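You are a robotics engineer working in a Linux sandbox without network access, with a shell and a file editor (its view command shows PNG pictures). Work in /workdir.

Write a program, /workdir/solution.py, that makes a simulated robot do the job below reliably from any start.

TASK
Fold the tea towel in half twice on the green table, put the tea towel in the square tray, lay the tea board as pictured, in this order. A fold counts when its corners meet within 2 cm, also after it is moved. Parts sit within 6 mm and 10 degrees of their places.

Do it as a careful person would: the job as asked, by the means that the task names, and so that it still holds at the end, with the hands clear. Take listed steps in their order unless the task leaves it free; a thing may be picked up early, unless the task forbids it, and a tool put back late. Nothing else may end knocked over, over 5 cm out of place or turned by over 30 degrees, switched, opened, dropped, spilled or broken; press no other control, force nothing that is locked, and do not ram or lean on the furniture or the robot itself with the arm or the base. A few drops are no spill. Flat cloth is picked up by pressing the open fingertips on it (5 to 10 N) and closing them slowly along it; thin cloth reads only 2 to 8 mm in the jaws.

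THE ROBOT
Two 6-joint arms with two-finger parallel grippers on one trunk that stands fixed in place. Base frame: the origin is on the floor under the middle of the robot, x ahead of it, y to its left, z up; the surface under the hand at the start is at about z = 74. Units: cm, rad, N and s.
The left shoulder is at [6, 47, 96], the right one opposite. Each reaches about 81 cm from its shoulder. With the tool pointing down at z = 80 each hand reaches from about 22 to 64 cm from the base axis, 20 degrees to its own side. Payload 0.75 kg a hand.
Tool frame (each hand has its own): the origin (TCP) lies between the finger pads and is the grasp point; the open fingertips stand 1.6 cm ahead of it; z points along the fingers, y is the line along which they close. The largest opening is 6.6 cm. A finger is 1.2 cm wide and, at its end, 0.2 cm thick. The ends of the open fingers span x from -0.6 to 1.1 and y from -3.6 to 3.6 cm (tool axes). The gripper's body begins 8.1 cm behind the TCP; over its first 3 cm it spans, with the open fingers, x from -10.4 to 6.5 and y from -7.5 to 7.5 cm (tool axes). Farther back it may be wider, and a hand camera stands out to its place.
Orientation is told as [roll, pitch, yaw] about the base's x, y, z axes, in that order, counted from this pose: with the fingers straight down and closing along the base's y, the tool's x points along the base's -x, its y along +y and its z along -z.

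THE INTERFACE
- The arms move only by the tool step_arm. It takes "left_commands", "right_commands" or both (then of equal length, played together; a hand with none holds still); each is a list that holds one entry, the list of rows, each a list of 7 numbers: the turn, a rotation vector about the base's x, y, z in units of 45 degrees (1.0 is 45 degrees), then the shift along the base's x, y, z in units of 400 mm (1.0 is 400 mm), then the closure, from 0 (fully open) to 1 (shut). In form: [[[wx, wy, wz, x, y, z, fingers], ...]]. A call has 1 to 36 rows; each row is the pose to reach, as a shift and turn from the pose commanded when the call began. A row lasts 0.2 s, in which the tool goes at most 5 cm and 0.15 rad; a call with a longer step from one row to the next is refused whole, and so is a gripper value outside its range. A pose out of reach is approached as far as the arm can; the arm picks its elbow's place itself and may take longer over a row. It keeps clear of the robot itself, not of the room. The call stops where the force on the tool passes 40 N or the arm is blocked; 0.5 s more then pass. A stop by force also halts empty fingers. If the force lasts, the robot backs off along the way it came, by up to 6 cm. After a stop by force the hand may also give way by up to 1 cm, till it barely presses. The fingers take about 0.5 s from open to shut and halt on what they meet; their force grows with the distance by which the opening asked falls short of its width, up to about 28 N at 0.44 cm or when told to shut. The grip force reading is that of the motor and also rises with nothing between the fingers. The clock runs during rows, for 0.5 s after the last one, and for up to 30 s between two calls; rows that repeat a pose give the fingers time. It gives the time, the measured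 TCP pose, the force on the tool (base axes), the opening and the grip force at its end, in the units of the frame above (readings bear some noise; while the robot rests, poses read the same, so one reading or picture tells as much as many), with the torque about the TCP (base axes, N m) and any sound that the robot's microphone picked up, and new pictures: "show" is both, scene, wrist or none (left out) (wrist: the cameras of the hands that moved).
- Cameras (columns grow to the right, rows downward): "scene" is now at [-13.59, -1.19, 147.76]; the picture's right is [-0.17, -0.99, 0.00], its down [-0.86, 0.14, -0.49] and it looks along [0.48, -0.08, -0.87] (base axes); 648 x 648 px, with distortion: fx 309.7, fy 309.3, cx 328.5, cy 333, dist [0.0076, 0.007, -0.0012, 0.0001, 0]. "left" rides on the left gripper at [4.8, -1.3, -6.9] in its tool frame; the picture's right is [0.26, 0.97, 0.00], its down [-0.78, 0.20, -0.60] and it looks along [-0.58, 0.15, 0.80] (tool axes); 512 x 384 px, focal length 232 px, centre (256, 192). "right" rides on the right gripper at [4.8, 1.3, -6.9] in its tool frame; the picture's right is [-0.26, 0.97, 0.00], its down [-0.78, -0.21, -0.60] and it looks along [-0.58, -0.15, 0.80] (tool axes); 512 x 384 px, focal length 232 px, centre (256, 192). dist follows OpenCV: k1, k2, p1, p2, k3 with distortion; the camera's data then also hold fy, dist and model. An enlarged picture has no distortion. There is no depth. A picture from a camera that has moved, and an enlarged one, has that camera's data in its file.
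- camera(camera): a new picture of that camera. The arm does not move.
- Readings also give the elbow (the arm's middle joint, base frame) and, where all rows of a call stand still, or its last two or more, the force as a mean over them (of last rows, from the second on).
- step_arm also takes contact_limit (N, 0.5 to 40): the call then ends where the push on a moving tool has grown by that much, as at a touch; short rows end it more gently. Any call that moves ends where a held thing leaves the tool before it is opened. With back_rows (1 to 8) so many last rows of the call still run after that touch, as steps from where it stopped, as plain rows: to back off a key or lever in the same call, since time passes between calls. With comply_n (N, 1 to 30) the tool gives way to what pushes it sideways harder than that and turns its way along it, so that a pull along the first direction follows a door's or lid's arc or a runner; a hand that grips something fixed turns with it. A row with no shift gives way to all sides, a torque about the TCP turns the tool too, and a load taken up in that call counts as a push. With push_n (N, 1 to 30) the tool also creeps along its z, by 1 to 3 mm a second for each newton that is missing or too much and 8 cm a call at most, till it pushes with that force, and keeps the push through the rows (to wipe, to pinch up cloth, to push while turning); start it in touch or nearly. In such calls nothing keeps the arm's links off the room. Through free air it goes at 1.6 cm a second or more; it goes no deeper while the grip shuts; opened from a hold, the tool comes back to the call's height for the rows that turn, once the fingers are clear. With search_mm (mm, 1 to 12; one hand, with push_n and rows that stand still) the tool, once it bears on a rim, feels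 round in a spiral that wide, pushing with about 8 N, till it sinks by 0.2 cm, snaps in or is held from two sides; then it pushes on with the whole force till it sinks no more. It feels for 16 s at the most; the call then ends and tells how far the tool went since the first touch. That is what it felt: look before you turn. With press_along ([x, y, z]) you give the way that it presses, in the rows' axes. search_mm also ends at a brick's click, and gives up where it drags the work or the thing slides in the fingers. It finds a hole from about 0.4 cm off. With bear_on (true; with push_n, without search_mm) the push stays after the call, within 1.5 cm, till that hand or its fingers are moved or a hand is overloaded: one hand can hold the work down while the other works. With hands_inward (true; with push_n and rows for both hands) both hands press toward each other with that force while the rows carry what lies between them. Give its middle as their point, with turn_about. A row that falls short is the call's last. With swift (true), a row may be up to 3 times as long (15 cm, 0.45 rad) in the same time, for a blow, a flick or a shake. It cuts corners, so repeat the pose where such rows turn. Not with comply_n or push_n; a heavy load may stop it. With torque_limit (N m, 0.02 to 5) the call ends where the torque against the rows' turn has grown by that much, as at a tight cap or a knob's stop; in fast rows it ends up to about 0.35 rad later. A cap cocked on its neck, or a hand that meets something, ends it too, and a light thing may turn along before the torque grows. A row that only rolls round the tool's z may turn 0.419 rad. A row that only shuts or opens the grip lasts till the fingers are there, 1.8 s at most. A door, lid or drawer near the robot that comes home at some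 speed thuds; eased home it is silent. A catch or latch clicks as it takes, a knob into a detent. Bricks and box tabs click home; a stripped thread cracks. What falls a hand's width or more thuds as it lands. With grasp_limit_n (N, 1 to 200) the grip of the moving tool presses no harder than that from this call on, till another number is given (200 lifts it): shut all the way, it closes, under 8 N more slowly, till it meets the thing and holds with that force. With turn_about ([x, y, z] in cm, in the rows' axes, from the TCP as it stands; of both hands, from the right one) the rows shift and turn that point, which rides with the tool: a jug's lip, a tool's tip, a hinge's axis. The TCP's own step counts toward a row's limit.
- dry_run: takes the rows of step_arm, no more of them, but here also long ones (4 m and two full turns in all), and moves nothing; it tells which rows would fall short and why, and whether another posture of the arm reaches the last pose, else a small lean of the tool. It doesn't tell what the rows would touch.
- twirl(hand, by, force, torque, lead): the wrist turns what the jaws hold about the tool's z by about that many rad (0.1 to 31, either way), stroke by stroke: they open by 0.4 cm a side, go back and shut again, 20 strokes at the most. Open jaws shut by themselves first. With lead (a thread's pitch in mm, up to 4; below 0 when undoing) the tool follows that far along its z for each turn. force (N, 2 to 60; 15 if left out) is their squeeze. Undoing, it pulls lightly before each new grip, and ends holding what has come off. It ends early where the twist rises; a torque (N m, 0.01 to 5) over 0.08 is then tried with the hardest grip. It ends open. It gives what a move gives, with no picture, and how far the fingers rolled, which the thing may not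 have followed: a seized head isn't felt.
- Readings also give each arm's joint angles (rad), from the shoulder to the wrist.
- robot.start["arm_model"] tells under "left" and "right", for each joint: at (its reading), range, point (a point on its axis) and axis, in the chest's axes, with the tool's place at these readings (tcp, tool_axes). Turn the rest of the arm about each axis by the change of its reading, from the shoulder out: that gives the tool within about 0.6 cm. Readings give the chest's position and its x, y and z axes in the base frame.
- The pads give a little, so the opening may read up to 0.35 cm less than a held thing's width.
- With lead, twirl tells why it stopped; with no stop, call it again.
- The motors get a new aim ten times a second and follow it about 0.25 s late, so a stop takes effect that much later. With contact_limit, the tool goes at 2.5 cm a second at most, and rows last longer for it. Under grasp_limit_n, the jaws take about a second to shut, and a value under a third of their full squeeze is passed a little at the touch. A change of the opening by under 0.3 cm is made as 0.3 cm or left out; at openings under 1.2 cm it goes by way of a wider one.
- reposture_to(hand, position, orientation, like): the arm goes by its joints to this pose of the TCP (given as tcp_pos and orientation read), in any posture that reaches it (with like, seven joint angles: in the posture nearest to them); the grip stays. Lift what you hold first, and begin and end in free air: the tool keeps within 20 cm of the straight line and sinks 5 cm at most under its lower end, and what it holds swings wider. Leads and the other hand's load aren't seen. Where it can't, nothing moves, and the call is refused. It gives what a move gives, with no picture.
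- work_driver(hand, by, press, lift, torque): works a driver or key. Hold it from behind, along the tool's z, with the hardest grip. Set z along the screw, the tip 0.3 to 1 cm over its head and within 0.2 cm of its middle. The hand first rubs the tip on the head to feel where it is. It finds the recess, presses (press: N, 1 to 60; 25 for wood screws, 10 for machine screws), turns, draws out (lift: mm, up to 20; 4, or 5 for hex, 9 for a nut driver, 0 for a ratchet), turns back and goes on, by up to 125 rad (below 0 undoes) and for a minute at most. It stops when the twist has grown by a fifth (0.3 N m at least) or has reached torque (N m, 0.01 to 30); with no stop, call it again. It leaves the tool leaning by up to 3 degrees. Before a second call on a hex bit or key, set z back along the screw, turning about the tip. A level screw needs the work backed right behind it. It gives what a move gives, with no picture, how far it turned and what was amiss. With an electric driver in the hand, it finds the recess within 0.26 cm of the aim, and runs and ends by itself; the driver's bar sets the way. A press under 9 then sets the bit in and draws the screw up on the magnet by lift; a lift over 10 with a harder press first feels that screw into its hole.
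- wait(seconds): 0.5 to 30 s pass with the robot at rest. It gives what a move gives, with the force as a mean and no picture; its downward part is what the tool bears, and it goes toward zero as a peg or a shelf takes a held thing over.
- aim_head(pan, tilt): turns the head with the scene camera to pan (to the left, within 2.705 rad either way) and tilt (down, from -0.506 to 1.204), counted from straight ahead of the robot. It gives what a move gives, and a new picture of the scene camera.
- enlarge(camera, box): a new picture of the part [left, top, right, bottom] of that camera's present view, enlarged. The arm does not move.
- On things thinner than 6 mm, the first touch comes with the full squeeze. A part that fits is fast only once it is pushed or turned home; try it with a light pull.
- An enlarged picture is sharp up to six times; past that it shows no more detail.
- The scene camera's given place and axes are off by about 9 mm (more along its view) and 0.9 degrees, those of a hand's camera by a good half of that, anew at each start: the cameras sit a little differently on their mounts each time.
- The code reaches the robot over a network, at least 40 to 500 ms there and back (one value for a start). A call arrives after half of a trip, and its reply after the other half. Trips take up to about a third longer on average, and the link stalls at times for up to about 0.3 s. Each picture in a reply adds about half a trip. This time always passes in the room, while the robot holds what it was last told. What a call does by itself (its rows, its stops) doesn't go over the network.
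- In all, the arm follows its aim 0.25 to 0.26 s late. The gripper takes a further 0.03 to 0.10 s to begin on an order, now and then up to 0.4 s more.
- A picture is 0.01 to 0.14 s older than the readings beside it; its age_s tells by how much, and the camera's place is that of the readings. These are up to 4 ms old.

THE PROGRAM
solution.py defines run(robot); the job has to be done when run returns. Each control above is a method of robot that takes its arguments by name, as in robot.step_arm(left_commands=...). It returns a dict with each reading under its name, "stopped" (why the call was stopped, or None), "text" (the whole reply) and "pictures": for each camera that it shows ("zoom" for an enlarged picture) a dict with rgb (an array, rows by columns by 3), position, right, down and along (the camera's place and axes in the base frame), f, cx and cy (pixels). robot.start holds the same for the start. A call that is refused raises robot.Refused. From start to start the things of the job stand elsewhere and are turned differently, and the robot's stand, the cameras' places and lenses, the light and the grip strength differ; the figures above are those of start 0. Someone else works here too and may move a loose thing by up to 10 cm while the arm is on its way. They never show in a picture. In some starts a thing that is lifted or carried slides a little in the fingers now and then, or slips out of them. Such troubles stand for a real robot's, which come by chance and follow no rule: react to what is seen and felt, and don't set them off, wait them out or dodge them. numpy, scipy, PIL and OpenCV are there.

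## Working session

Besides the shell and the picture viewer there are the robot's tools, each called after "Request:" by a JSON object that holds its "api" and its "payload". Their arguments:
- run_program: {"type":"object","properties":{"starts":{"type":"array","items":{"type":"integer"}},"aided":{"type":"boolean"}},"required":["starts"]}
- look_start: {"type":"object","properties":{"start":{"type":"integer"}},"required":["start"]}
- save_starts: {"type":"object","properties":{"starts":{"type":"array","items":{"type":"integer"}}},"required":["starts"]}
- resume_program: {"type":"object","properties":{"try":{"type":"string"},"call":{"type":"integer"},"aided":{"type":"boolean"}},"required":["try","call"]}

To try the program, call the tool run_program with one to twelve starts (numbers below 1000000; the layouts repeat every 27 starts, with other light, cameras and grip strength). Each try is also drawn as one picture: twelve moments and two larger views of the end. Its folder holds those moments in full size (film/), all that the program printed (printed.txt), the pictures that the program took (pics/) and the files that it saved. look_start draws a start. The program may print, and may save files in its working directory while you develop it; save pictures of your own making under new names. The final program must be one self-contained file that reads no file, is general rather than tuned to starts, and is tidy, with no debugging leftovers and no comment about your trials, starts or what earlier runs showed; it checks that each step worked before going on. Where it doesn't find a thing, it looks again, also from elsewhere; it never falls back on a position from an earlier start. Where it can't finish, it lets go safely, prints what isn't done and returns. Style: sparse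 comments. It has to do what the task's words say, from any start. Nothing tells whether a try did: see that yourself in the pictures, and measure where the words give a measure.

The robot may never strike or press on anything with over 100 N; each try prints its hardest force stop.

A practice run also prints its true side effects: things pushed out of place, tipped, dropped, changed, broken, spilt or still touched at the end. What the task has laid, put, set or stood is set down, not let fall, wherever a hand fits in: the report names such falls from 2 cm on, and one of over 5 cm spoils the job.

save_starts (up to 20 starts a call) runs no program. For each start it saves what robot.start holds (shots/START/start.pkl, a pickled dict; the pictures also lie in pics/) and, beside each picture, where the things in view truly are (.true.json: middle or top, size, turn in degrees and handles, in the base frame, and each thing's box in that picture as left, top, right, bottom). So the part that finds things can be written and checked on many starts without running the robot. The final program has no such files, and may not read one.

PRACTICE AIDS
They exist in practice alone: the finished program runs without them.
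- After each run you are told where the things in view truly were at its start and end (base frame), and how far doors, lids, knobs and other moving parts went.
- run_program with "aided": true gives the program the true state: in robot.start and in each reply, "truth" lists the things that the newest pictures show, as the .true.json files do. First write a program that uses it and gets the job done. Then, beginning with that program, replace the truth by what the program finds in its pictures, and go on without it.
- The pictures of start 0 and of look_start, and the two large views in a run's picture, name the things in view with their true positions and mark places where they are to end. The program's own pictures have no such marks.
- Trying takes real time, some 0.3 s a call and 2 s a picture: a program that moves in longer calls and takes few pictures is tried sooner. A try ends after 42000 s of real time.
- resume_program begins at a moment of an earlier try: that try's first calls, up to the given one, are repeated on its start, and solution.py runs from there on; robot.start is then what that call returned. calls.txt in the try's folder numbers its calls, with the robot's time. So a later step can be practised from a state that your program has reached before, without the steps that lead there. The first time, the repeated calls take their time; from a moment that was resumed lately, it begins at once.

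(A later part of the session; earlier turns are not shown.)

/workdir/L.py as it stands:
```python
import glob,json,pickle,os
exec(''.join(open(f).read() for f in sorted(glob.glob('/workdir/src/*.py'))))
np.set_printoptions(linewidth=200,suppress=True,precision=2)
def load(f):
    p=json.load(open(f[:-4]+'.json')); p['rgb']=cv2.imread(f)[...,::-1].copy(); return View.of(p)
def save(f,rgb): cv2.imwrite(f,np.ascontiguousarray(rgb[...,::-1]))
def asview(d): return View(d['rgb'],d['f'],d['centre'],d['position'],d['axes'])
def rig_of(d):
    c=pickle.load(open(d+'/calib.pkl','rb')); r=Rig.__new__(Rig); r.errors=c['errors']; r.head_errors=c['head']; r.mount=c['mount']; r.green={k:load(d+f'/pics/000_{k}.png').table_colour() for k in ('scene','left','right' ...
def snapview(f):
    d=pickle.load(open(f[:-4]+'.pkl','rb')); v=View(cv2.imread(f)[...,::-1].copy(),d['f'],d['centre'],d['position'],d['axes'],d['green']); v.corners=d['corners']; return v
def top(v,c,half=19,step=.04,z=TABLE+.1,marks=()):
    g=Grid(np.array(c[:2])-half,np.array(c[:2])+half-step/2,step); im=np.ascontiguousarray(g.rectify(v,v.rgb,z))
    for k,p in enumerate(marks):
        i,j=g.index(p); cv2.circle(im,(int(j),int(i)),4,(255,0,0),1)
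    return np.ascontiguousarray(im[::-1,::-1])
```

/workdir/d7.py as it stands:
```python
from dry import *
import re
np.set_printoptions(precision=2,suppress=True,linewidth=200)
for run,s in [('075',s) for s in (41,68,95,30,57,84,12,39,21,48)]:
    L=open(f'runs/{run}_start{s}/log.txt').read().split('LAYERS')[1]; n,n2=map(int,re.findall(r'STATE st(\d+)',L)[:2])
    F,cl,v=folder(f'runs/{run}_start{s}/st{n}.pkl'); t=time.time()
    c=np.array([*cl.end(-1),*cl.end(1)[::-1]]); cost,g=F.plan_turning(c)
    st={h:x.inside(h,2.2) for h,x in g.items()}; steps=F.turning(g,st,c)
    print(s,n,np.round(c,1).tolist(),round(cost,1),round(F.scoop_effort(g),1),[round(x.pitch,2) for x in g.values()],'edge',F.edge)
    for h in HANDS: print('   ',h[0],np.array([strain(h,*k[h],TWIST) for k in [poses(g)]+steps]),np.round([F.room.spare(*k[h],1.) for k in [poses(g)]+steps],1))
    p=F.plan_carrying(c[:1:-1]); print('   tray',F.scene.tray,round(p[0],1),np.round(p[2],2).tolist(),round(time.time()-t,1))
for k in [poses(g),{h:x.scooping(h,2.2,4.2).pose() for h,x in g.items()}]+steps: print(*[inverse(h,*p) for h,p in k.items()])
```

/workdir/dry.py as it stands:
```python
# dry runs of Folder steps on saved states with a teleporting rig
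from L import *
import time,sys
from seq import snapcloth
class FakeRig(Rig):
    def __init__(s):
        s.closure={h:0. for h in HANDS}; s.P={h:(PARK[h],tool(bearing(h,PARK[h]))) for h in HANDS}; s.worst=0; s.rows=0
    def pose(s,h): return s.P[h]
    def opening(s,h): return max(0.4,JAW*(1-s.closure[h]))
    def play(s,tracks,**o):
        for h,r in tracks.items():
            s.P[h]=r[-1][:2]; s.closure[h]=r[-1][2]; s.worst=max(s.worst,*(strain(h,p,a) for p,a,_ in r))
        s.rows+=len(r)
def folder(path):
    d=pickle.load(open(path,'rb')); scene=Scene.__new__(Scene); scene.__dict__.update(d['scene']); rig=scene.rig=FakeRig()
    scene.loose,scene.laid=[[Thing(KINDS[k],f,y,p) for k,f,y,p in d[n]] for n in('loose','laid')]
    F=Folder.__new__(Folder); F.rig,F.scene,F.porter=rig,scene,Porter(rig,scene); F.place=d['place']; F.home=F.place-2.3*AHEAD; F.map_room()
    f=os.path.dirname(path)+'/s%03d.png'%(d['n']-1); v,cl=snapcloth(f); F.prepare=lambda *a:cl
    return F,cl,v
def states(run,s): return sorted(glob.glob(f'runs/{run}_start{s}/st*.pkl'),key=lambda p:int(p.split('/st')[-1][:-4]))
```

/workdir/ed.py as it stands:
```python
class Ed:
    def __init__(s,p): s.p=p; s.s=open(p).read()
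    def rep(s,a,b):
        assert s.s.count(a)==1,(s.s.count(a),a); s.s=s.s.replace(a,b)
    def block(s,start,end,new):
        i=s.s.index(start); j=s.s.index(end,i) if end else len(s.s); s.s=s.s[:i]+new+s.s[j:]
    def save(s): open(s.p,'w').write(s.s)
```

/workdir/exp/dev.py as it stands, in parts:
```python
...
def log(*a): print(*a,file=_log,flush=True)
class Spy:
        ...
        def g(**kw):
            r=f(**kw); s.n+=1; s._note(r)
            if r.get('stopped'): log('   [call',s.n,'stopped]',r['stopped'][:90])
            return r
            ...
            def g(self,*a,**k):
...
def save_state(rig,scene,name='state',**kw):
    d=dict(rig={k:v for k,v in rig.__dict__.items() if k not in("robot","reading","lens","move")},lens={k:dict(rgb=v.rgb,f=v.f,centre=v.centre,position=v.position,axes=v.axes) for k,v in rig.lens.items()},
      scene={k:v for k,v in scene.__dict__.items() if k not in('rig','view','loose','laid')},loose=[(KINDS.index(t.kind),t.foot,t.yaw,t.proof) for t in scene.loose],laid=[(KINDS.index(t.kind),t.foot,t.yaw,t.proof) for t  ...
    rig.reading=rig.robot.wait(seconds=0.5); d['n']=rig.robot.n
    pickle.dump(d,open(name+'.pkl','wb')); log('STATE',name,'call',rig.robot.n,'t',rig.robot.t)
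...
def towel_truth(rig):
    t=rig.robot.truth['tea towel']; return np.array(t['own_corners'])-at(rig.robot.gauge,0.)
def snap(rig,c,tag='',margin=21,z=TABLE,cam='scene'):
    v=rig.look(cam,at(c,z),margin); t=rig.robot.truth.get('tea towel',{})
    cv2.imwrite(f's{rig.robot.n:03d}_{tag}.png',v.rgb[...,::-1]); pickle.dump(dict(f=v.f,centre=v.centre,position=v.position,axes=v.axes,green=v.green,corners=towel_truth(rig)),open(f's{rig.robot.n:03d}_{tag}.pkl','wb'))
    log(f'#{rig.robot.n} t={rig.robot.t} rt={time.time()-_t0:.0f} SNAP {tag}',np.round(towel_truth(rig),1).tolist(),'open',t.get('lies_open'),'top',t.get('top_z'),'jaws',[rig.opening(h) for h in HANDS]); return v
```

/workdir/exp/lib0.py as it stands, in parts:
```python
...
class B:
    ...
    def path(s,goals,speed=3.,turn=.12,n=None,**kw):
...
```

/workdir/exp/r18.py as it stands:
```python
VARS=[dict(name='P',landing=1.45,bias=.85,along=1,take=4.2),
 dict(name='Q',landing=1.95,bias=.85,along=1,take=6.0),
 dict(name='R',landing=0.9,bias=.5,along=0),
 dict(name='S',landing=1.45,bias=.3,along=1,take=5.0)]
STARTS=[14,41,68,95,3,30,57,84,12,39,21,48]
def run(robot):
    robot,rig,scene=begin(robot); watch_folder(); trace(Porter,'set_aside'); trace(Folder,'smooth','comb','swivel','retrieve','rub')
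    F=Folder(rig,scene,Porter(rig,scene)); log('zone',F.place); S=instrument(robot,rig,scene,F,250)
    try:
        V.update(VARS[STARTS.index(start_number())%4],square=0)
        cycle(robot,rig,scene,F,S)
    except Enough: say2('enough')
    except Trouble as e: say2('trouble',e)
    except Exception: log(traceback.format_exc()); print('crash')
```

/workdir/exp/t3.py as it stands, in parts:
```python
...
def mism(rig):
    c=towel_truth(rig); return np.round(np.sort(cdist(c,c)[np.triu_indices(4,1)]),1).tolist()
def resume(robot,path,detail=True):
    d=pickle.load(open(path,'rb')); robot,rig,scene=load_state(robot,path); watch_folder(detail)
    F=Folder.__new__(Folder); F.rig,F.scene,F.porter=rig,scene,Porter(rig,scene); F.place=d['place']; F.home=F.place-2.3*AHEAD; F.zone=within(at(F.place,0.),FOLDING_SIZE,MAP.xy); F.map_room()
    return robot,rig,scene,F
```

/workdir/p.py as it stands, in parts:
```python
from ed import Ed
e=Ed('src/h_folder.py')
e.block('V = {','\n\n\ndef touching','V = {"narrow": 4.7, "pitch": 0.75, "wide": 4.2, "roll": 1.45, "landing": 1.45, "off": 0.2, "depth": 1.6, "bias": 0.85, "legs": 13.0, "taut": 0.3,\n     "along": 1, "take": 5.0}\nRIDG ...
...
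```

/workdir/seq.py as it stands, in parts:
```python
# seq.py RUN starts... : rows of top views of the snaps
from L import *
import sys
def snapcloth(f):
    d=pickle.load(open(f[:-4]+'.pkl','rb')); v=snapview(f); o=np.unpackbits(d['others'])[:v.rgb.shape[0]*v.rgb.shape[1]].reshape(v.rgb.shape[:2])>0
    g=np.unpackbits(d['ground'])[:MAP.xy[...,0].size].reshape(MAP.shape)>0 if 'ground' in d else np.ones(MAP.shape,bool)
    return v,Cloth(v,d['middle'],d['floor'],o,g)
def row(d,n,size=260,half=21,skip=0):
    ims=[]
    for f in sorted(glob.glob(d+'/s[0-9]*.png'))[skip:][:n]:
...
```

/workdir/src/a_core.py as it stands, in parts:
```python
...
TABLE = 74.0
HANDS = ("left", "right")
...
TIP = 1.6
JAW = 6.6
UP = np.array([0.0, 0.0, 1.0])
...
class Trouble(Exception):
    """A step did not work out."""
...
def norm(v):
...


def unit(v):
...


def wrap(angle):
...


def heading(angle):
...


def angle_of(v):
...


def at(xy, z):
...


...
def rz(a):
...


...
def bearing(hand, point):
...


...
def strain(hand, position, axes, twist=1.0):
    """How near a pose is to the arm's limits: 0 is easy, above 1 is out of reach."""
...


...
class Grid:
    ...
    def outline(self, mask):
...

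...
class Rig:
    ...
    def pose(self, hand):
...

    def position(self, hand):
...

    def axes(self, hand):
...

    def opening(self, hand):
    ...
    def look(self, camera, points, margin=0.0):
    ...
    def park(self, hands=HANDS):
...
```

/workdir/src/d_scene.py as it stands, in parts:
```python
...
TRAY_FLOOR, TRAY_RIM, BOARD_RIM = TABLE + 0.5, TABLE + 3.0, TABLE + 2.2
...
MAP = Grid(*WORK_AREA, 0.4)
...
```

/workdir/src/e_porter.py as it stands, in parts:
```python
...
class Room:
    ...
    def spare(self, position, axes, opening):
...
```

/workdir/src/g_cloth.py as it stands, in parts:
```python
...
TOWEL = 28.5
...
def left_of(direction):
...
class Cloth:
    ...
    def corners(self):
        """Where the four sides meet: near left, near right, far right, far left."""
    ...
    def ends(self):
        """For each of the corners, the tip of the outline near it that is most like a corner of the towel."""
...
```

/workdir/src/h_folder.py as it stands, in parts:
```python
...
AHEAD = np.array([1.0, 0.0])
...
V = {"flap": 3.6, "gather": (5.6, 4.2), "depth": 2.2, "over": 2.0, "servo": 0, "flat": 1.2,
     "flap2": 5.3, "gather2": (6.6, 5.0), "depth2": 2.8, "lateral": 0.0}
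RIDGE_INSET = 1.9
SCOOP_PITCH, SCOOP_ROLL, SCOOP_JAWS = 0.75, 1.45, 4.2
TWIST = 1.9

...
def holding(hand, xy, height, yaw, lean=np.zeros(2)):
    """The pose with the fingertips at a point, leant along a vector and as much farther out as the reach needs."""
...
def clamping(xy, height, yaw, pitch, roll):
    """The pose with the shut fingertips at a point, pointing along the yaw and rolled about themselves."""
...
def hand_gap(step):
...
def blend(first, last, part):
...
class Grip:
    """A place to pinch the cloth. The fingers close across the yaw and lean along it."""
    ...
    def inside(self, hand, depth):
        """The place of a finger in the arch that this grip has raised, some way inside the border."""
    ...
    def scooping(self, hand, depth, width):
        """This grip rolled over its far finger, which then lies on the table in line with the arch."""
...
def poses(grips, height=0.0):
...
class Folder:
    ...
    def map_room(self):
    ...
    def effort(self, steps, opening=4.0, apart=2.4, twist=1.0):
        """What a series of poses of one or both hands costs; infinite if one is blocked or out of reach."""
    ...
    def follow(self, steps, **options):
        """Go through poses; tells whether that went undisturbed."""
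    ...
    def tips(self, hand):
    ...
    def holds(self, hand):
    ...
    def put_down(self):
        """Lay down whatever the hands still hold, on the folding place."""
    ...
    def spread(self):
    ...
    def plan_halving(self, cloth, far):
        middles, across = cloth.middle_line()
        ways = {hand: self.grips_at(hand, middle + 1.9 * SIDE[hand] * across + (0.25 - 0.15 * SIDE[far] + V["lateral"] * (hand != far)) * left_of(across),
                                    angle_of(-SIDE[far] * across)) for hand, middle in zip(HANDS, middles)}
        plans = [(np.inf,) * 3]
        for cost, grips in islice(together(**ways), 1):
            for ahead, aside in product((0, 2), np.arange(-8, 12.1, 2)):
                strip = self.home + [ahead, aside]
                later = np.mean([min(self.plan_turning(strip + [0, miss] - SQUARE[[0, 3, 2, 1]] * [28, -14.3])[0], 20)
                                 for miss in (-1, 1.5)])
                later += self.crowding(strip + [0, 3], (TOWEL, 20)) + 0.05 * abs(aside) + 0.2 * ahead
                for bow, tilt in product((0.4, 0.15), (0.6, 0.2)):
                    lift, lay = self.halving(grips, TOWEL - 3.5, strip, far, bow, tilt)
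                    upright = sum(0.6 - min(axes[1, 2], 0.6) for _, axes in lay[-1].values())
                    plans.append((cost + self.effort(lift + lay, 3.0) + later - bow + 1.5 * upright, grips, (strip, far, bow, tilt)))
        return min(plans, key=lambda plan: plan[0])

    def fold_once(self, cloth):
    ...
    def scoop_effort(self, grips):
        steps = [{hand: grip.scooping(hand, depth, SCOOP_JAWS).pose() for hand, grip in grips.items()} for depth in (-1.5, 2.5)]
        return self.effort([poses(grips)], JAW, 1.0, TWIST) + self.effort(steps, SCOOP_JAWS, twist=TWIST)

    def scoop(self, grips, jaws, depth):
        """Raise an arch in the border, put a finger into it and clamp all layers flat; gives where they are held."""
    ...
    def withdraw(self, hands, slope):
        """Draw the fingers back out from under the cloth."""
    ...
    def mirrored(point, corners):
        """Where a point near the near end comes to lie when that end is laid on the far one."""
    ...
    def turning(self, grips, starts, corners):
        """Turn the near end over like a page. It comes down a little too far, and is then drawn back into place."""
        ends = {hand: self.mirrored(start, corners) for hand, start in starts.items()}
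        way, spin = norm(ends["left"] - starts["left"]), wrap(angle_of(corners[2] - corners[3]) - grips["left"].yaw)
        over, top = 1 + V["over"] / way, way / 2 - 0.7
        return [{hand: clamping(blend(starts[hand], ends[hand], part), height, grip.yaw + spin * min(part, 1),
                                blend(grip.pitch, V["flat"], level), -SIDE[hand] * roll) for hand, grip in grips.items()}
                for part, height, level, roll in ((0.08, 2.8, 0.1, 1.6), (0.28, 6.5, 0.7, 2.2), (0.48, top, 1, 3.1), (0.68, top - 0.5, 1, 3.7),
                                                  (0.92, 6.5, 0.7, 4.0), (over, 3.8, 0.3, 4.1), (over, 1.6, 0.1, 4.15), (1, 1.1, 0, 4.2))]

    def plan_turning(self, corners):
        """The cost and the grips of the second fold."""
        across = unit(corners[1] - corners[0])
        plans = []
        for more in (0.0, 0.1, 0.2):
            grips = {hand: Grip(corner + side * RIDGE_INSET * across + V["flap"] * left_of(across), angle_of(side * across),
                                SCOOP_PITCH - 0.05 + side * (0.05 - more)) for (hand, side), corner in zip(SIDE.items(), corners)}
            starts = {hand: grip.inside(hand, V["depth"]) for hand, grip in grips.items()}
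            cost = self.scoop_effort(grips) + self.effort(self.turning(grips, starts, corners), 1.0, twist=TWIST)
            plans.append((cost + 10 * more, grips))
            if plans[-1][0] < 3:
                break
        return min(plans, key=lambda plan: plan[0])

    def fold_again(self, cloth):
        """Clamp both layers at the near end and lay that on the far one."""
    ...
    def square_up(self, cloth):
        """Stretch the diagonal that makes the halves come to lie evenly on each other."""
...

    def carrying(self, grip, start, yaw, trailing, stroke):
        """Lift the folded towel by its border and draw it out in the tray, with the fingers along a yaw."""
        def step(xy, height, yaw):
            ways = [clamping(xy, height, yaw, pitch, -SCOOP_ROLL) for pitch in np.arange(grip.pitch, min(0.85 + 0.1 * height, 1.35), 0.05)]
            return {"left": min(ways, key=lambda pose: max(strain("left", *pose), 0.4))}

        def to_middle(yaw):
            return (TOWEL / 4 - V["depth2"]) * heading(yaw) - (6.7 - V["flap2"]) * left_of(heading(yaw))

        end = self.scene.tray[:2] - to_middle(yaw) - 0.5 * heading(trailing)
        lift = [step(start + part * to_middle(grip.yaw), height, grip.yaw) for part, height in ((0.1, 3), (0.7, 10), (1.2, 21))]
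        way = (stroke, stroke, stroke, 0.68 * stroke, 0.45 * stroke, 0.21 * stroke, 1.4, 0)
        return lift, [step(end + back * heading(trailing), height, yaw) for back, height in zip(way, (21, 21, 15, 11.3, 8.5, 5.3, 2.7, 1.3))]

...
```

```bash
cd /workdir && cat >> d7.py <<'E'
print([round(hand_gap(k),1) for k in [poses(g)]+[{h:x.scooping(h,d,4.2).pose() for h,x in g.items()} for d in (-1.5,2.5)]+steps])
print([[round(F.room.spare(*p,o),1) for p in k.values()] for k,o in [(poses(g),6.6)]+[({h:x.scooping(h,d,4.2).pose() for h,x in g.items()},4.2) for d in (-1.5,2.5)]])
E
python3 d7.py | tail -2
```

```text
[np.float64(5.5), np.float64(9.7), np.float64(1.8), np.float64(5.7), np.float64(6.9), np.float64(8.6), np.float64(7.8), np.float64(7.0), np.float64(6.2), np.float64(5.8), np.float64(5.6)]
[[np.float64(3.9), np.float64(6.7)], [np.float64(1.1), np.float64(5.9)], [np.float64(5.1), np.float64(6.8)]]
```

```bash
cd /workdir && cat > /tmp/e.py <<'E'
import sys; sys.path.insert(0,'/workdir')
from ed import Ed
e=Ed('src/h_folder.py')
e.rep('self.effort(steps, SCOOP_JAWS, twist=TWIST)','self.effort(steps, SCOOP_JAWS, 1.0, TWIST)')
e.rep('0.75, 1.45, 4.2\n','0.75, 1.45, 3.8\n')
e.rep('for depth in (-1.5, 2.5)]','for depth in (-1.5, 2.2)]')
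e.rep('''        way, spin = norm(ends["left"] - starts["left"]), wrap(angle_of(corners[2] - corners[3]) - grips["left"].yaw)
''','''        spins = {hand: wrap(angle_of(self.mirrored(starts[hand] + heading(grip.yaw), corners) - ends[hand]) - grip.yaw)
                 for hand, grip in grips.items()}
        way = norm(ends["left"] - starts["left"])
''')
e.rep('grip.yaw + spin * min(part, 1)','grip.yaw + spins[hand] * min(part, 1)')
e.rep('(over, 3.8, 0.3, 4.1), (over, 1.6, 0.1, 4.15), (1, 1.1, 0, 4.2))','(over, 3.8, 0.4, 4.1), (over, 1.6, 0.2, 4.15), (1, 1.1, 0.1, 4.2))')
e.rep('''        for more in (0.0, 0.1, 0.2):
            grips = {hand: Grip(corner + side * RIDGE_INSET * across + V["flap"] * left_of(across), angle_of(side * across),
''','''        for more, skew in product((0.0, 0.1, 0.2), (0.08, 0.2, 0.32)):
            grips = {hand: Grip(corner + side * RIDGE_INSET * across + V["flap"] * left_of(across), angle_of(side * across) - skew * (side > 0),
''')
e.rep('''            plans.append((cost + 10 * more, grips))
            if plans[-1][0] < 3:
                break
        return min(plans, key=lambda plan: plan[0])

    def fold_again''','''            plans.append((cost + 10 * more + 6 * skew, grips))
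            if plans[-1][0] < 2 + 10 * more + 6 * skew:
                break
        return min(plans, key=lambda plan: plan[0])

    def fold_again''')
e.block('    def carrying(self',None,'''    def carrying(self, grip, start, middle, spin, aside, stroke):
        """Lift the folded towel by its border, turn it and draw it out in the tray."""
        def step(xy, height, yaw):
            ways = [clamping(xy, height, yaw, pitch, -SCOOP_ROLL) for pitch in np.arange(grip.pitch, min(0.85 + 0.1 * height, 1.35), 0.05)]
            return {"left": min(ways, key=lambda pose: max(strain("left", *pose, TWIST), 0.4))}

        trailing = heading(angle_of(middle - start) + spin + aside)
        end = self.scene.tray[:2] - rz(spin)[:2, :2] @ (middle - start) - 0.5 * trailing
        lift = [step(blend(start, middle, part), height, grip.yaw) for part, height in ((0.1, 3), (0.7, 10), (1.0, 21))]
        way = (stroke, stroke, stroke, 0.68 * stroke, 0.45 * stroke, 0.21 * stroke, 1.4, 0)
        heights = (21, 21, 15, 11.3, 8.5, 5.3, 2.7, 1.3)
        return lift, [step(end + back * trailing, height, grip.yaw + spin) for back, height in zip(way, heights)]

    def plan_carrying(self, corners):
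        """The cost and the grip of taking the folded towel next to its corners, and the way to lay it in the tray."""
        across = unit(corners[1] - corners[0])
        middle = corners[0] + TOWEL / 4 * across - 6.7 * left_of(across)
        grips = [(Grip(corners[0] + RIDGE_INSET * across - V["flap2"] * left_of(across), angle_of(across) + skew, pitch), 5 * skew - 3 * pitch)
                 for pitch in (0.75, 0.65, 0.55, 0.45) for skew in (0.0, 0.15, 0.3)]
        cost, grip = min(((self.scoop_effort({"left": grip}) + cost, grip) for grip, cost in grips), key=lambda way: way[0])
        plans = []
        for spin, aside, stroke in product(np.arange(-0.3, 1.8, 0.12), (0.0, -0.3, 0.3), (18, 15, 12)):
            way = middle, spin, aside, stroke
            lift, lay = self.carrying(grip, grip.inside("left", V["depth2"]), *way)
            fit = 1.5 * np.sin(2 * (angle_of(across) + spin - self.scene.tray[2])) ** 4 + 2 * abs(aside) + 0.2 * (18 - stroke) + 0.3 * abs(spin)
            plans.append((cost + fit + self.effort(lift + lay, 1.4, twist=TWIST), grip, way))
        return min(plans, key=lambda plan: plan[0])

    def to_tray(self, cloth):
        cost, grip, way = self.plan_carrying(cloth.end(1))
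        if cost == np.inf:
            raise Trouble("there is no way to the tray")
        start = self.scoop({"left": grip}, V["gather2"], V["depth2"])
        if start and self.holds("left"):
            lift, lay = self.carrying(grip, start["left"], *way)
            if self.follow(lift + lay[:2], speed=2.2, spin=0.09) and self.follow(lay[2:], speed=1.8):
                self.withdraw(["left"], 0.7)
                return True
        self.put_down()
        return False
''')
e.rep('product((0, 2), np.arange(-8, 12.1, 2))','product((-2, 0, 2), np.arange(-8, 12.1, 2))')
e.rep('+ 0.05 * abs(aside) + 0.2 * ahead','+ 0.05 * abs(aside) + 0.1 * abs(ahead)')
e.save()
E
python3 /tmp/e.py; ./build.sh exp/t3.py exp/e15.py exp/r18.py; sed -i 's/np.round(p\[2\],2).tolist()/round(p[1].pitch,2),round(p[1].yaw,2),np.round(p[2][1:],2).tolist()/; s/\[round(x.pitch,2) for x in g.values()\]/[(round(x.pitch,2),round(float(x.yaw),2)) for x in g.values()]/' d7.py; python3 d7.py
```

```text
41 154 [[28.7, 5.0], [28.7, -9.1], [57.0, -9.6], [57.4, 4.6]] 1.5 0.4 [(0.75, -1.64), (0.65, 1.58)] edge 23.199999999999974
    l [0.   0.   0.   0.   0.   0.   0.32 0.64 0.41] [6.3 8.7 6.1 8.3 2.9 5.9 5.3 2.7 1.6]
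    r [0.03 0.   0.   0.   0.   0.   0.   0.26 0.38] [ 5.9  8.3 11.9 20.2 16.4 12.3  8.3  2.7 10.3]
   tray [56.9  32.89  1.6 ] 2.1 0.75 -1.6 [0.78, 0.0, 18.0] 1.6
68 145 [[28.0, 4.6], [28.7, -9.2], [57.1, -9.7], [57.4, 4.5]] 1.6 0.5 [(0.75, -1.6), (0.65, 1.62)] edge 23.199999999999974
    l [0.   0.   0.   0.   0.   0.   0.32 0.64 0.42] [5.5 7.9 6.3 8.7 6.6 5.9 5.3 2.7 1.6]
    r [0.   0.   0.   0.   0.   0.   0.   0.27 0.39] [ 5.9  8.7 12.3 19.6 16.  11.6  8.3  3.2 10.3]
   tray [56.83 32.77  1.6 ] 2.1 0.75 -1.59 [0.78, 0.0, 18.0] 1.6
95 180 [[28.7, 4.7], [28.9, -8.9], [56.7, -9.7], [57.9, 4.4]] 2.0 0.5 [(0.75, -1.76), (0.65, 1.59)] edge 23.199999999999974
    l [0.   0.   0.   0.   0.   0.   0.18 0.46 0.46] [7.1 9.6 6.3 8.7 6.2 6.3 5.5 3.1 1.6]
    r [0.   0.   0.   0.   0.   0.   0.   0.29 0.43] [ 6.3  8.7 11.9 19.9 16.8 12.4  9.1  3.1 10.7]
   tray [56.77 32.9   1.6 ] inf 0.75 -1.65 [-0.3, 0.0, 18.0] 1.6
30 213 [[28.5, 4.9], [28.0, -9.5], [56.5, -10.6], [57.9, 3.0]] 2.4 0.3 [(0.75, -1.81), (0.65, 1.53)] edge 23.599999999999973
    l [0.   0.   0.   0.   0.   0.   0.42 0.78 0.53] [4.3 3.8 6.6 2.3 3.4 4.6 4.3 4.2 5.6]
    r [0.16 0.   0.   0.   0.   0.   0.   0.18 0.32] [ 5.1  7.5 10.7 18.7 16.3 12.3  8.3  1.9 10.3]
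   tray [68.39 31.58  1.87] inf 0.75 -1.53 [-0.3, 0.0, 18.0] 1.6
57 174 [[26.8, 4.6], [27.6, -9.1], [56.0, -9.8], [56.7, 4.4]] 1.5 0.6 [(0.75, -1.6), (0.65, 1.63)] edge 23.599999999999973
    l [0.   0.   0.   0.   0.   0.   0.25 0.53 0.37] [4.3 3.9 5.4 1.9 2.  3.1 2.9 2.5 4.7]
    r [0.   0.   0.   0.   0.   0.   0.   0.23 0.36] [ 5.1  7.5 11.1 19.5 16.7 12.3  8.   3.9 10.4]
   tray [68.09 31.7   1.87] inf 0.75 -1.62 [-0.3, 0.0, 18.0] 1.6
84 212 [[28.1, 4.7], [27.9, -9.0], [57.2, -8.8], [57.0, 4.1]] 1.4 0.6 [(0.75, -1.67), (0.65, 1.56)] edge 23.199999999999974
    l [0.   0.   0.   0.   0.   0.   0.19 0.47 0.45] [4.7 3.9 6.4 2.1 2.9 4.1 4.3 3.9 5.4]
    r [0.12 0.   0.   0.   0.   0.   0.06 0.24 0.34] [ 5.1  7.5 11.5 20.3 15.1 10.3  5.6  3.1  8. ]
   tray [68.03 31.68  1.87] inf 0.75 -1.55 [-0.3, 0.0, 18.0] 1.5
12 137 [[27.0, 4.2], [27.3, -9.6], [56.1, -10.0], [56.1, 4.2]] inf 0.5 [(0.75, -1.63), (0.65, 1.6)] edge 23.599999999999973
    l [0.   0.   0.   0.   0.   0.   0.04 0.29 0.38] [4.7 7.1 7.3 3.  5.3 6.4 3.1 3.1 3.1]
    r [0.03 0.   0.   0.   0.   0.   0.   0.18 0.3 ] [ 4.7  7.1 10.7 12.3  2.8  0.5 -0.5 -0.5  0.5]
   tray [60.97 29.39  1.56] inf 0.75 -1.57 [-0.3, 0.0, 18.0] 1.6
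39 136 [[27.1, 4.1], [27.5, -9.9], [56.1, -10.2], [56.9, 4.2]] inf 0.4 [(0.75, -1.62), (0.65, 1.6)] edge 23.599999999999973
    l [0.   0.   0.   0.   0.   0.   0.35 0.66 0.39] [4.7 7.1 6.6 4.1 5.5 4.8 3.1 2.2 3.1]
    r [0.01 0.   0.   0.   0.   0.   0.   0.22 0.35] [ 4.7  7.1 10.7 16.3 15.1  1.4 -0.1 -0.1  1.6]
   tray [61.14 29.39  1.56] inf 0.75 -1.63 [-0.3, 0.0, 18.0] 1.6
21 155 [[28.7, 3.4], [29.6, -10.1], [57.6, -10.9], [58.4, 3.4]] inf 1.0 [(0.75, -1.58), (0.65, 1.64)] edge 23.599999999999973
    l [0.   0.   0.   0.   0.   0.   0.89 1.28 0.7 ] [ 3.9  3.1  3.5  2.1  3.9  0.8 -0.9 -0.9 -0.1]
    r [0.   0.   0.   0.   0.   0.   0.   0.27 0.39] [ 7.1  9.5 13.1 16.5 16.3 12.3  8.7 -0.5  8.7]
   tray [60.83 36.91  1.47] 2.0 0.55 -1.47 [0.9, 0.0, 18.0] 2.0
48 156 [[28.7, 3.4], [29.4, -10.1], [57.6, -11.3], [58.5, 2.8]] inf 0.7 [(0.75, -1.6), (0.65, 1.62)] edge 23.199999999999974
    l [0.   0.   0.   0.   0.   0.   1.13 1.56 0.9 ] [ 3.9  3.1  3.5  2.   3.9  0.8 -0.9 -0.9 -0.1]
    r [0.   0.   0.   0.   0.   0.   0.   0.25 0.38] [ 6.7  9.2 12.7 16.9 16.3 12.3  8.7 -0.9  8.3]
   tray [60.75 36.75  1.47] 2.1 0.55 -1.33 [0.54, 0.0, 18.0] 2.0
[-0.86  0.89  1.64 -1.56  0.48  2.15] [ 0.76  0.81  1.77  1.37  0.49 -2.09]
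[-0.89  0.89  1.61 -1.51  0.46  0.62] [ 0.8   0.8   1.74  1.33  0.47 -0.56]
[-0.82  0.87  1.63 -1.53  0.52  0.53] [ 0.72  0.77  1.76  1.37  0.54 -0.5 ]
[-0.69  0.91  1.58 -1.77  0.77  0.19] [ 0.55  0.83  1.73  1.69  0.84 -0.26]
[-0.6   0.93  1.45 -1.74  0.9  -0.78] [0.47 0.85 1.62 1.7  0.99 0.68]
[-0.56  1.03  1.25 -1.63  0.91 -1.5 ] [0.43 0.94 1.46 1.64 1.   1.37]
[-0.53  1.22  0.91 -1.34  0.88 -2.11] [0.42 1.07 1.19 1.38 0.9  1.93]
[-0.52  1.41  0.51 -1.02  0.94 -2.55] [0.42 1.19 0.93 1.08 0.88 2.35]
[-0.54  1.47  0.41 -0.89  0.96 -2.71] [0.45 1.23 0.86 0.92 0.86 2.53]
[-0.56  1.38  0.59 -0.88  0.88 -2.73] [0.48 1.18 0.96 0.88 0.81 2.61]
[np.float64(5.3), np.float64(9.7), np.float64(1.8), np.float64(5.8), np.float64(6.9), np.float64(8.6), np.float64(7.8), np.float64(6.9), np.float64(6.3), np.float64(5.9), np.float64(5.7)]
[[np.float64(3.9), np.float64(6.7)], [np.float64(1.1), np.float64(5.9)], [np.float64(4.8), np.float64(6.8)]]
```

```bash
cd /workdir && cat > d8.py <<'E'
from dry import *
import re
np.set_printoptions(precision=2,suppress=True,linewidth=200)
for s,n,way in ((30,213,(1.1,0,15)),(12,137,(.7,0,18)),(95,180,(.78,0,18))):
    F,cl,v=folder(f'runs/075_start{s}/st{n}.pkl'); c=cl.end(1); across=unit(c[1]-c[0]); middle=c[0]+TOWEL/4*across-6.7*left_of(across)
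    for pitch in (.75,.55):
      for skew in (0,.15,.3):
        g=Grip(c[0]+RIDGE_INSET*across-5.3*left_of(across),angle_of(across)+skew,pitch); print(round(F.scoop_effort({'left':g}),1),end=' ')
    g=Grip(c[0]+RIDGE_INSET*across-5.3*left_of(across),angle_of(across)+.15,.75)
    a,b=F.carrying(g,g.inside('left',2.8),middle,*way)
    print(np.array([strain('left',*k['left'],TWIST) for k in a+b]),np.round([F.room.spare(*k['left'],1.4) for k in a+b],1))
E
python3 d8.py
```

```text
1.2 0.1 0.0 inf 1.3 0.5 [0.14 0.29 0.33 0.31 0.31 0.26 0.   0.44 0.68 0.65 0.63] [ 6.7  7.5  8.3  7.3  7.3  7.1  5.1  4.2  4.8  0.7 -0.8]
0.0 0.0 0.0 0.4 0.1 0.0 [0.   0.   0.3  0.   0.   0.   0.05 0.22 0.23 0.17 0.11] [ 6.3  6.7  7.1  9.4  9.4  9.4  6.7  5.5  5.   1.1 -0. ]
0.4 0.0 0.0 1.6 0.6 0.1 [0.   0.08 0.27 0.   0.   0.   0.25 0.26 0.12 0.   0.  ] [ 6.7  7.9  8.3  7.3  7.3  7.3 10.7  9.6  9.1 -0.   0.2]
```

```bash
cd /workdir && cat > /tmp/e.py <<'E'
import sys; sys.path.insert(0,'/workdir')
from ed import Ed
e=Ed('src/h_folder.py')
e.rep('''np.arange(grip.pitch, min(0.85 + 0.1 * height, 1.35), 0.05)]
            return {"left": min(ways, key=lambda pose: max(strain("left", *pose, TWIST), 0.4))}''','''np.arange(*np.minimum([0.5 + 0.05 * height, 0.5 + 0.1 * height], [0.75, 1.35]), 0.05)]
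            return {"left": min(ways, key=lambda pose: max(strain("left", *pose, TWIST), 0.5))}''')
e.rep('(middle - start) - 0.5 * trailing','(middle - start)')
e.rep('5.3, 2.7, 1.3)','5.3, 3.0, 1.5)')
e.save()
E
python3 /tmp/e.py; ./build.sh exp/t3.py exp/e15.py exp/r18.py; python3 d7.py | grep tray
cat > d9.py <<'E'
# tray plan for the trays of all layouts
from dry import *
import json
np.set_printoptions(precision=2,suppress=True,linewidth=200)
F,cl,v=folder('runs/075_start41/st154.pkl'); F.scene.loose=[]; F.scene.clutter=F.scene.clutter*0+TABLE
for k in range(27):
    t=None
    for f in glob.glob(f'shots/{k}/**/*.true.json',recursive=True):
        d=json.load(open(f)); d=d if isinstance(d,list) else d.get('things',d)
        for x in d:
            if isinstance(x,dict) and x.get('name') in('square tray','basket'): t=x
    if t is None: print(k,'?',list(d)[:2]); break
    p=t.get('middle',t.get('top')); a=[v for kk,v in t.items() if 'turn' in kk or 'yaw' in kk][0]
    F.scene.tray=np.array([p[0],p[1],np.radians(a)]); F.map_room(); r=F.plan_carrying(cl.end(1)); print(k,F.scene.tray,round(r[0],1),np.round(r[2][1:],2))
E
python3 d9.py
```

```text
   tray [56.9  32.89  1.6 ] -1.9 0.75 -1.6 [-0.06, 0.0, 18.0] 1.3
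   tray [56.83 32.77  1.6 ] -1.7 0.75 -1.59 [0.3, 0.0, 18.0] 1.3
   tray [56.77 32.9   1.6 ] -1.5 0.75 -1.65 [-0.06, 0.0, 18.0] 1.3
   tray [68.39 31.58  1.87] 0.4 0.75 -1.53 [1.62, 0.0, 15.0] 1.3
   tray [68.09 31.7   1.87] -0.8 0.75 -1.62 [1.62, 0.0, 18.0] 1.3
   tray [68.03 31.68  1.87] -0.7 0.75 -1.55 [1.62, 0.0, 15.0] 1.3
   tray [60.97 29.39  1.56] -0.9 0.75 -1.57 [0.54, 0.0, 18.0] 1.3
   tray [61.14 29.39  1.56] -0.1 0.75 -1.63 [0.66, 0.0, 18.0] 1.4
   tray [60.83 36.91  1.47] 1.8 0.55 -1.47 [1.62, 0.0, 18.0] 1.3
   tray [60.75 36.75  1.47] 2.2 0.55 -1.33 [1.5, 0.0, 18.0] 1.4Traceback (most recent call last):
  File "/workdir/d9.py", line 14, in <module>
    F.scene.tray=np.array([p[0],p[1],np.radians(a)]); F.map_room(); r=F.plan_carrying(cl.end(1)); print(k,F.scene.tray,round(r[0],1),np.round(r[2][1:],2))
                           ~^^^
TypeError: 'NoneType' object is not subscriptable
```

```bash
cd /workdir && sed -i "s/p=t.get('middle',t.get('top')); a=.*/p=t.get('middle') or t.get('top'); k or print(t); a=[v for kk,v in t.items() if 'turn' in kk or 'yaw' in kk][0]/" d9.py; python3 - <<'E'
import json,glob
f=glob.glob('/workdir/shots/0/**/*scene*.true.json',recursive=True)[0]; d=json.load(open(f)); print([x for x in d if x['name'] in ('square tray','basket')])
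E
cat exp/dev.py | head -90
```

```text
import pickle, time, sys
np.set_printoptions(linewidth=200,suppress=True,precision=2)
_log=open('log.txt','w'); _t0=time.time()
def log(*a): print(*a,file=_log,flush=True)
class Spy:
    def __init__(s,robot): s._r=robot; s.start=robot.start; s.Refused=robot.Refused; s.n=0; s.truth={}; s.t=0; s._note(robot.start)
    def _note(s,r):
        s.t=r.get('time_s',s.t)
        if r.get('truth'):
            s.things=r['truth']; s.truth.update({t['name']:t for t in r['truth']})
    def __getattr__(s,k):
        f=getattr(s._r,k)
        def g(**kw):
            r=f(**kw); s.n+=1; s._note(r)
            if r.get('stopped'): log('   [call',s.n,'stopped]',r['stopped'][:90])
            return r
        return g
def say(rig,h,tag=''):
    l=rig.reading; p,R=rig.pose(h)
    log(f'#{rig.robot.n} t={rig.robot.t} rt={time.time()-_t0:.0f}',tag,h,p,lean_and_yaw(h,p,R),'F',l[h+'_ft_force'],'open',l[h+'_opening'],l[h+'_grip_force'])
_adj=adjust
def adjust(rig,s,b):
    b,m=_adj(rig,s,b); log('adjust',b,[c[0][0] for c in s],m); return b,m
def dump_cal(rig,board,**kw):
    pickle.dump(dict(errors=rig.errors,head=rig.head_errors,board=board,mount=rig.mount,lens=rig.lens['scene'].__dict__,**kw),open('calib.pkl','wb'))
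import functools, traceback
def trace(cls,*names):
    for name in names:
        def wrapit(f,name=name):
            @functools.wraps(f)
            def g(self,*a,**k):
                def sh(x):
                    if isinstance(x,Thing): return f'{x.kind.name}{x.foot}y{x.yaw:.2f}p{x.proof:.2f}'
                    if isinstance(x,Kind): return x.name
                    if isinstance(x,Cloth): return ''
                    if isinstance(x,Plan): return f'<{x.hand} c{x.cost:.1f} l{np.degrees(x.lean):.0f} {np.degrees(x.taking):.0f}>{np.degrees(x.setting):.0f}>'
                    if isinstance(x,np.ndarray): return str(x) if x.size<9 else '.'
                    if isinstance(x,(tuple,list)): return '('+','.join(map(sh,x))+')'
                    if callable(x): return 'f'
                    if isinstance(x,float): return f'{x:.2f}'
                    return str(x)[:60]
                rb=self.rig.robot; pre=' '.join(map(sh,a)); n0=rb.n
                r=f(self,*a,**k)
                log(f'#{n0}-{rb.n} t={rb.t} rt={time.time()-_t0:.0f} {name} {pre} -> {sh(r)}')
                return r
            return g
        setattr(cls,name,wrapit(getattr(cls,name)))
def begin(robot):
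    robot=Spy(robot); rig=Rig(robot); rig.park(); rig.aim_head(-0.08,0.87); pano=rig.raw_panorama(); board=calibrate(rig,pano)
    scene=Scene(rig,board,rig.calibrated('scene',pano)); dump_cal(rig,board,pano=pano.__dict__)
    log('scene',board,scene.tray,[(t.kind.name,t.foot[:2],round(t.proof,2)) for t in scene.loose])
    b=robot.truth.get('bamboo tea board'); robot.gauge=np.array(b['centre'][:2])-board[:2] if b else np.zeros(2); log('gauge',robot.gauge)
    return robot,rig,scene
KN={'cup stand':'cup stand','cup':'celadon cup','pot':'small clay pot','infuser':'steel infuser','lid':'clay lid'}
def true_of(rig,scene,kind,foot):
    T=[t for t in getattr(rig.robot,'things',[]) if t['name']==KN[kind.name]]
    if not T: return None
    t=min(T,key=lambda t:norm(np.array(t['centre'][:2])-foot[:2]))
    return np.r_[np.array(t['centre'][:2])-rig.robot.gauge,t['foot_top_z'][0]],t.get('tilt')
def watch_porter():
    trace(Porter,'approach','take','carry','lay','set_aside','search')
    for name in ('observe','in_hand'):
        def w(f,name=name):
            def g(self,hand,a,*b):
                r=f(self,hand,a,*b); kind=a if b else a.kind; exp=b[0] if b else a.foot; got=r if b else (r.foot if r else None)
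                t=true_of(self.rig,self.scene,kind,exp)
                log(f'   #{self.rig.robot.n} {name} {kind.name} exp',exp,'seen-exp',None if got is None else got-exp,'true-exp',t and t[0]-exp,'tilt',t and t[1],'' if b or not r else f'proof {r.proof:.2f} yaw {r.yaw:.2f}','open',self.rig.opening(hand))
                return r
            return g
        setattr(Porter,name,w(getattr(Porter,name)))
    def wg(f):
        def g(self,hand,position=None,axes=None,opening=None,**k):
            r=f(self,hand,position,axes,opening,**k)
            if position is not None: log('      go',position,'err',self.position(hand)-position)
            return r
        return g
    Rig.go=wg(Rig.go)
def final_report(rig,scene):
    rig.park(); rig.look('scene',at(scene.board,TABLE),22); T=rig.robot.things
    b=[t for t in T if 'tea board' in t['name']][0]; B=np.array([*b['centre'][:2],np.radians(b['yaw'])])
    for t in T:
        if t['name'] in KN.values():
            p=(np.array(t['centre'][:2])-B[:2])@rz(B[2])[:2,:2]; R=np.vstack([POT_RING,STAND_RINGS]); d=(p-R)[np.argmin(norm(p-R))]
            log('FINAL',t['name'],d,'off %.2f'%norm(d),t['foot_top_z'],'tilt',t['tilt'],'yaw',t['yaw']-b['yaw'] if 'pot' in t['name'] else '')
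def save_state(rig,scene,name='state',**kw):
    d=dict(rig={k:v for k,v in rig.__dict__.items() if k not in("robot","reading","lens","move")},lens={k:dict(rgb=v.rgb,f=v.f,centre=v.centre,position=v.position,axes=v.axes) for k,v in rig.lens.items()},
      scene={k:v for k,v in scene.__dict__.items() if k not in('rig','view','loose','laid')},loose=[(KINDS.index(t.kind),t.foot,t.yaw,t.proof) for t in scene.loose],laid=[(KINDS.index(t.kind),t.foot,t.yaw,t.proof) for t in scene.laid],gauge=rig.robot.gauge,n=rig.robot.n,**kw)
    rig.reading=rig.robot.wait(seconds=0.5); d['n']=rig.robot.nTraceback (most recent call last):
  File "<stdin>", line 2, in <module>
TypeError: string indices must be integers, not 'str'
```

```bash
cd /workdir && python3 - <<'E'
import json,glob
f=glob.glob('/workdir/shots/0/**/*scene*.true.json',recursive=True)[0]; d=json.load(open(f)); print(d.keys()); print([x for x in d['things'] if x['name'] in ('square tray','basket')] if 'things' in d else str(d)[:600])
E
sed -n 90,130p exp/dev.py
cat > exp/e16.py <<'E'
import os
def rel(rig,out=AHEAD,order=None):
    c=towel_truth(rig); d=c[:,:2]-c[:,:2].mean(0); o=dict(zip('TABU',order))
    return ' '.join(f'{n}({d[o[n]]@out:.1f},{d[o[n]]@left_of(out):.1f},z{c[o[n],2]-TABLE:.1f})' for n in 'ATUB')+' top %.1f'%(rig.robot.truth['tea towel']['top_z']-TABLE)
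def layers(c0,far):
    d=c0[:,:2]-c0[:,:2].mean(0); s=1 if far=='right' else -1
    return [int(np.argmax(d@(s*np.array(w)))) for w in ([1,1],[-1,1],[-1,-1],[1,-1])]
def strip_rel(rig,o):
    c=towel_truth(rig); return f'near T-A {np.round(c[o[0]]-c[o[1]],1)} far U-B {np.round(c[o[3]]-c[o[2]],1)} top %.1f'%(rig.robot.truth['tea towel']['top_z']-TABLE)
def absl(rig,o):
    c=towel_truth(rig)[o]-[0,0,TABLE]; return ' '.join(f'{n}({p[0]:.1f},{p[1]:.1f},z{p[2]:.1f})' for n,p in zip('ATUB',c[[1,0,3,2]]))
def wrist_snap(F,xy,floor,tag):
    rig=F.rig; p=holding('left',xy,floor-TABLE+10,bearing('left',xy))
    rig.move({'left':[(p[0]+5*UP,p[1],JAW),(*p,None)]}); snap(rig,xy,tag,7,floor,'left'); rig.park()
def say2(*a): print(*a); log('>>>',*a)
class Enough(Exception): pass
def instrument(robot,rig,scene,F,limit,wrists=True,detail=False):
    prep=F.prepare; S=dict(k=0,phase=0)
    def prepare(area=False):
        cl=prep(area); S['k']+=1; save_state(rig,scene,f"st{robot.n+1:03d}",place=F.place)
        try: log('   area %.2f'%(cl.area/TOWEL**2),'ears',cl.ears)
        except Exception as e: log('   ',e)
        return cl
    F.prepare=prepare
    def hook(name,f):
        g=getattr(F,name); setattr(F,name,lambda *a,**k:f(g,*a,**k))
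    def carrying(g,c): r=g(c); S['spin']=r[2][1]; log('   carrying %.1f'%r[0],round(r[1].pitch,2),round(r[1].yaw,2),np.array(r[2][1:])); return r
    hook('plan_carrying',carrying)
    def turnplan(g,c):
        r=g(c)
        if S['phase']==2: log('   turning %.1f'%r[0],np.round(c,1).tolist())
        return r
    hook('plan_turning',turnplan)
    def halving(g,c,far): r=g(c,far); S.setdefault('fars',{})[far]=r[0]; S['far']=min(S['fars'],key=S['fars'].get); log('   halving',far,r[0],r[2]); return r
    hook('plan_halving',halving)
    def slide(g,gr,s): log('   slide',[(h,x.xy,round(x.pitch,2),np.atleast_2d(s[h])[-1]) for h,x in gr.items()]); return g(gr,s)
    hook('slide',slide)
    def passes(g,*a):
        if robot.t>limit: raise Enough()
        return g(*a)
    hook('plan_spreading',passes)
    def shot(tag,wrist=True):
        hands=HANDS if S['phase']==2 else ['left']; tag=tag if S['phase']==2 else 't'+tag
        tp=[rig.position(h)+TIP*rig.axes(h)[:,2] for h in hands]; m=np.mean(tp,0); snap(rig,m[:2],tag,15,max(TABLE,m[2]-6))
        log('   @',tag,'jaws',*[rig.opening(h) for h in hands],'tips',*[np.round(p-[0,0,TABLE],1) for p in tp],absl(rig,S['o']))
        for h in hands if wrists and wrist else ():
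            p=F.tips(h); snap(rig,p[:2],tag+h[0].upper(),6.5,p[2]+1.0,h)
    S['shot']=shot
    def phase(n):
        def f(g,*a,**k):
            S['phase']=n
            if n==1: S['c0']=towel_truth(rig); S.pop('o',None); S['fars']={}
            try: return g(*a,**k)
            finally: S['phase']=0
        return f
    hook('fold_once',phase(1)); hook('fold_again',phase(2)); hook('to_tray',phase(3))
    def after(tag):
        def f(g,*a,**k):
            r=g(*a,**k)
            if S['phase']>=2: shot(tag)
            return r
        return f
    hook('gather',after('gath')); hook('scoop',after('took'))
    def follow(g,steps,**k):
        if S['phase']>=2 and detail and len(steps)>4:
            for i in range(0,len(steps)-1,2): g(steps[i:min(i+2,len(steps)-1)],**k); shot('mid%d'%i,False)
            steps=steps[-1:]
        r=g(steps,**k)
        if S['phase']>=2:
            if k.get('rows')==3: shot('rise')
            elif k.get('rows')==2 and S.pop('slid',0): shot('in')
            elif k.get('speed')==1.8: shot('over' if S['phase']==2 else 'land')
            elif k.get('speed')==2.2: shot('hang',False)
            elif k.get('rows')==4: shot('land')
        return r
    hook('follow',follow)
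    mv=rig.move
    def move(goals,**k):
        if k.get('push_n')==2.0: S['slid']=1
        return mv(goals,**k)
    rig.move=move
    def pressed(g,grips,push):
        r=g(grips,push)
        if S['phase']>=2: log('      press',*[np.round(F.tips(h)-at(x.xy,x.floor),2) for h,x in grips.items()])
        return r
    hook('press',pressed)
    return S
def cycle(robot,rig,scene,F,S,cl=None):
    if cl is None: k=S['k']; cl=F.spread(); say2('flat after',S['k']-k-1,'t',robot.t,mism(rig))
    if V.get('square',1) and F.square_up(cl): cl=F.prepare(); log('squared',mism(rig))
    c0=towel_truth(rig)
    if not F.fold_once(cl): return say2('fold1 failed')
    o=S['o']=layers(c0,S['far']); log('LAYERS',o); cl=F.prepare(); say2('fold1',S['far'],strip_rel(rig,o))
    if mism(rig)[1]>4.5: return
    second(robot,rig,scene,F,S,cl)
def second(robot,rig,scene,F,S,cl):
    o=S['o']; log('   @ strip',absl(rig,o))
    if not F.fold_again(cl): return say2('fold2 failed')
    cl=F.prepare(); log('   @ square',absl(rig,o)); say2('fold2',V['name'],mism(rig)[-1],rel(rig,AHEAD,o))
    if mism(rig)[-1]>4.5 or V.get('stop'): return
    third(robot,rig,scene,F,S,cl)
def third(robot,rig,scene,F,S,cl):
    o=S['o']
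    if not F.to_tray(cl): return say2('tray failed')
    F.prepare(); say2('tray',mism(rig)[-1],rel(rig,heading(S['spin']),o))
    c=towel_truth(rig); wrist_snap(F,(c[:,:2].mean(0)+scene.tray[:2])/2,TRAY_FLOOR,'w')
def start_number(): return int(os.getcwd().split('start')[-1].split('/')[0].split('_')[0]) if 'start' in os.getcwd() else 0
E
cat > f2.sh <<'E'
#!/bin/bash
# f2.sh DIR : fold-2 part of a log, short
awk '/LAYERS/{b=""} {b=b"\n"$0} END{print b}' $1/log.txt | grep -E "^   @|>>>|press|turning|carrying|stopped|Error|Trace|File" | sed -e 's/  */ /g' -e 's/\[ /[/g' -e 's/ \]/]/g' | cut -c1-200
E
cat > exp/r17.py <<'E'
def run(robot):
    robot,rig,scene,F=resume(robot,'/workdir/runs/075_start41/st154.pkl',False); S=instrument(robot,rig,scene,F,1e9,detail=True); S['o']=[3,0,1,2]
    V.update(name='a')
    try:
        cl=F.look(MAP.outline(scene.towel)); second(robot,rig,scene,F,S,cl)
    except Trouble as e: say2('trouble',e)
    except Exception: log(traceback.format_exc()); print('crash')
E
grep -n "STATE\|LAYERS" runs/075_start41/log.txt; sed -n 150,157p runs/075_start41/calls.txt | cut -c1-100
```

```text
dict_keys(['time_s', 'things'])
[{'name': 'basket', 'top': [58.9, 24.0, 74.5], 'size': [20.5, 20.5], 'yaw': -91.0}, {'name': 'square tray', 'centre': [58.9, 24.0, 75.5], 'size': [21.5, 21.5, 3.0], 'yaw': -91.0, 'tilt': 0, 'foot_top_z': [74.0, 77.0], 'box': [176, 230, 253, 294]}]
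    rig.reading=rig.robot.wait(seconds=0.5); d['n']=rig.robot.n
    pickle.dump(d,open(name+'.pkl','wb')); log('STATE',name,'call',rig.robot.n,'t',rig.robot.t)
def load_state(robot,path):
    d=pickle.load(open(path,'rb')); robot=Spy(robot); robot.n=d['n']; robot.gauge=d['gauge']
    rig=Rig.__new__(Rig); rig.__dict__.update(d['rig']); rig.robot=robot; rig.reading=robot.start; rig.lens={k:View(**v) for k,v in d['lens'].items()}
    scene=Scene.__new__(Scene); scene.__dict__.update(d['scene']); scene.rig=rig
    scene.loose,scene.laid=[[Thing(KINDS[k],f,y,p) for k,f,y,p in d[n]] for n in('loose','laid')]
    return robot,rig,scene
def towel_truth(rig):
    t=rig.robot.truth['tea towel']; return np.array(t['own_corners'])-at(rig.robot.gauge,0.)
def snap(rig,c,tag='',margin=21,z=TABLE,cam='scene'):
    v=rig.look(cam,at(c,z),margin); t=rig.robot.truth.get('tea towel',{})
    cv2.imwrite(f's{rig.robot.n:03d}_{tag}.png',v.rgb[...,::-1]); pickle.dump(dict(f=v.f,centre=v.centre,position=v.position,axes=v.axes,green=v.green,corners=towel_truth(rig)),open(f's{rig.robot.n:03d}_{tag}.pkl','wb'))
    log(f'#{rig.robot.n} t={rig.robot.t} rt={time.time()-_t0:.0f} SNAP {tag}',np.round(towel_truth(rig),1).tolist(),'open',t.get('lies_open'),'top',t.get('top_z'),'jaws',[rig.opening(h) for h in HANDS]); return v
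13:STATE st074 call 74 t 133.1
17:STATE st087 call 87 t 156.8
26:STATE st110 call 110 t 205.2
32:STATE st123 call 123 t 228.1
39:STATE st136 call 136 t 250.7
47:LAYERS [3, 0, 1, 2]
49:STATE st154 call 154 t 292.5
87:STATE st199 call 199 t 364.6
105:STATE st219 call 219 t 420.9
150 287.7 s enlarge
151 288.3 s enlarge
152 288.8 s enlarge
153 290.6 s enlarge
154 292.5 s wait
155 297.9 s step_arm
156 299.2 s step_arm
157 300.5 s step_arm
```

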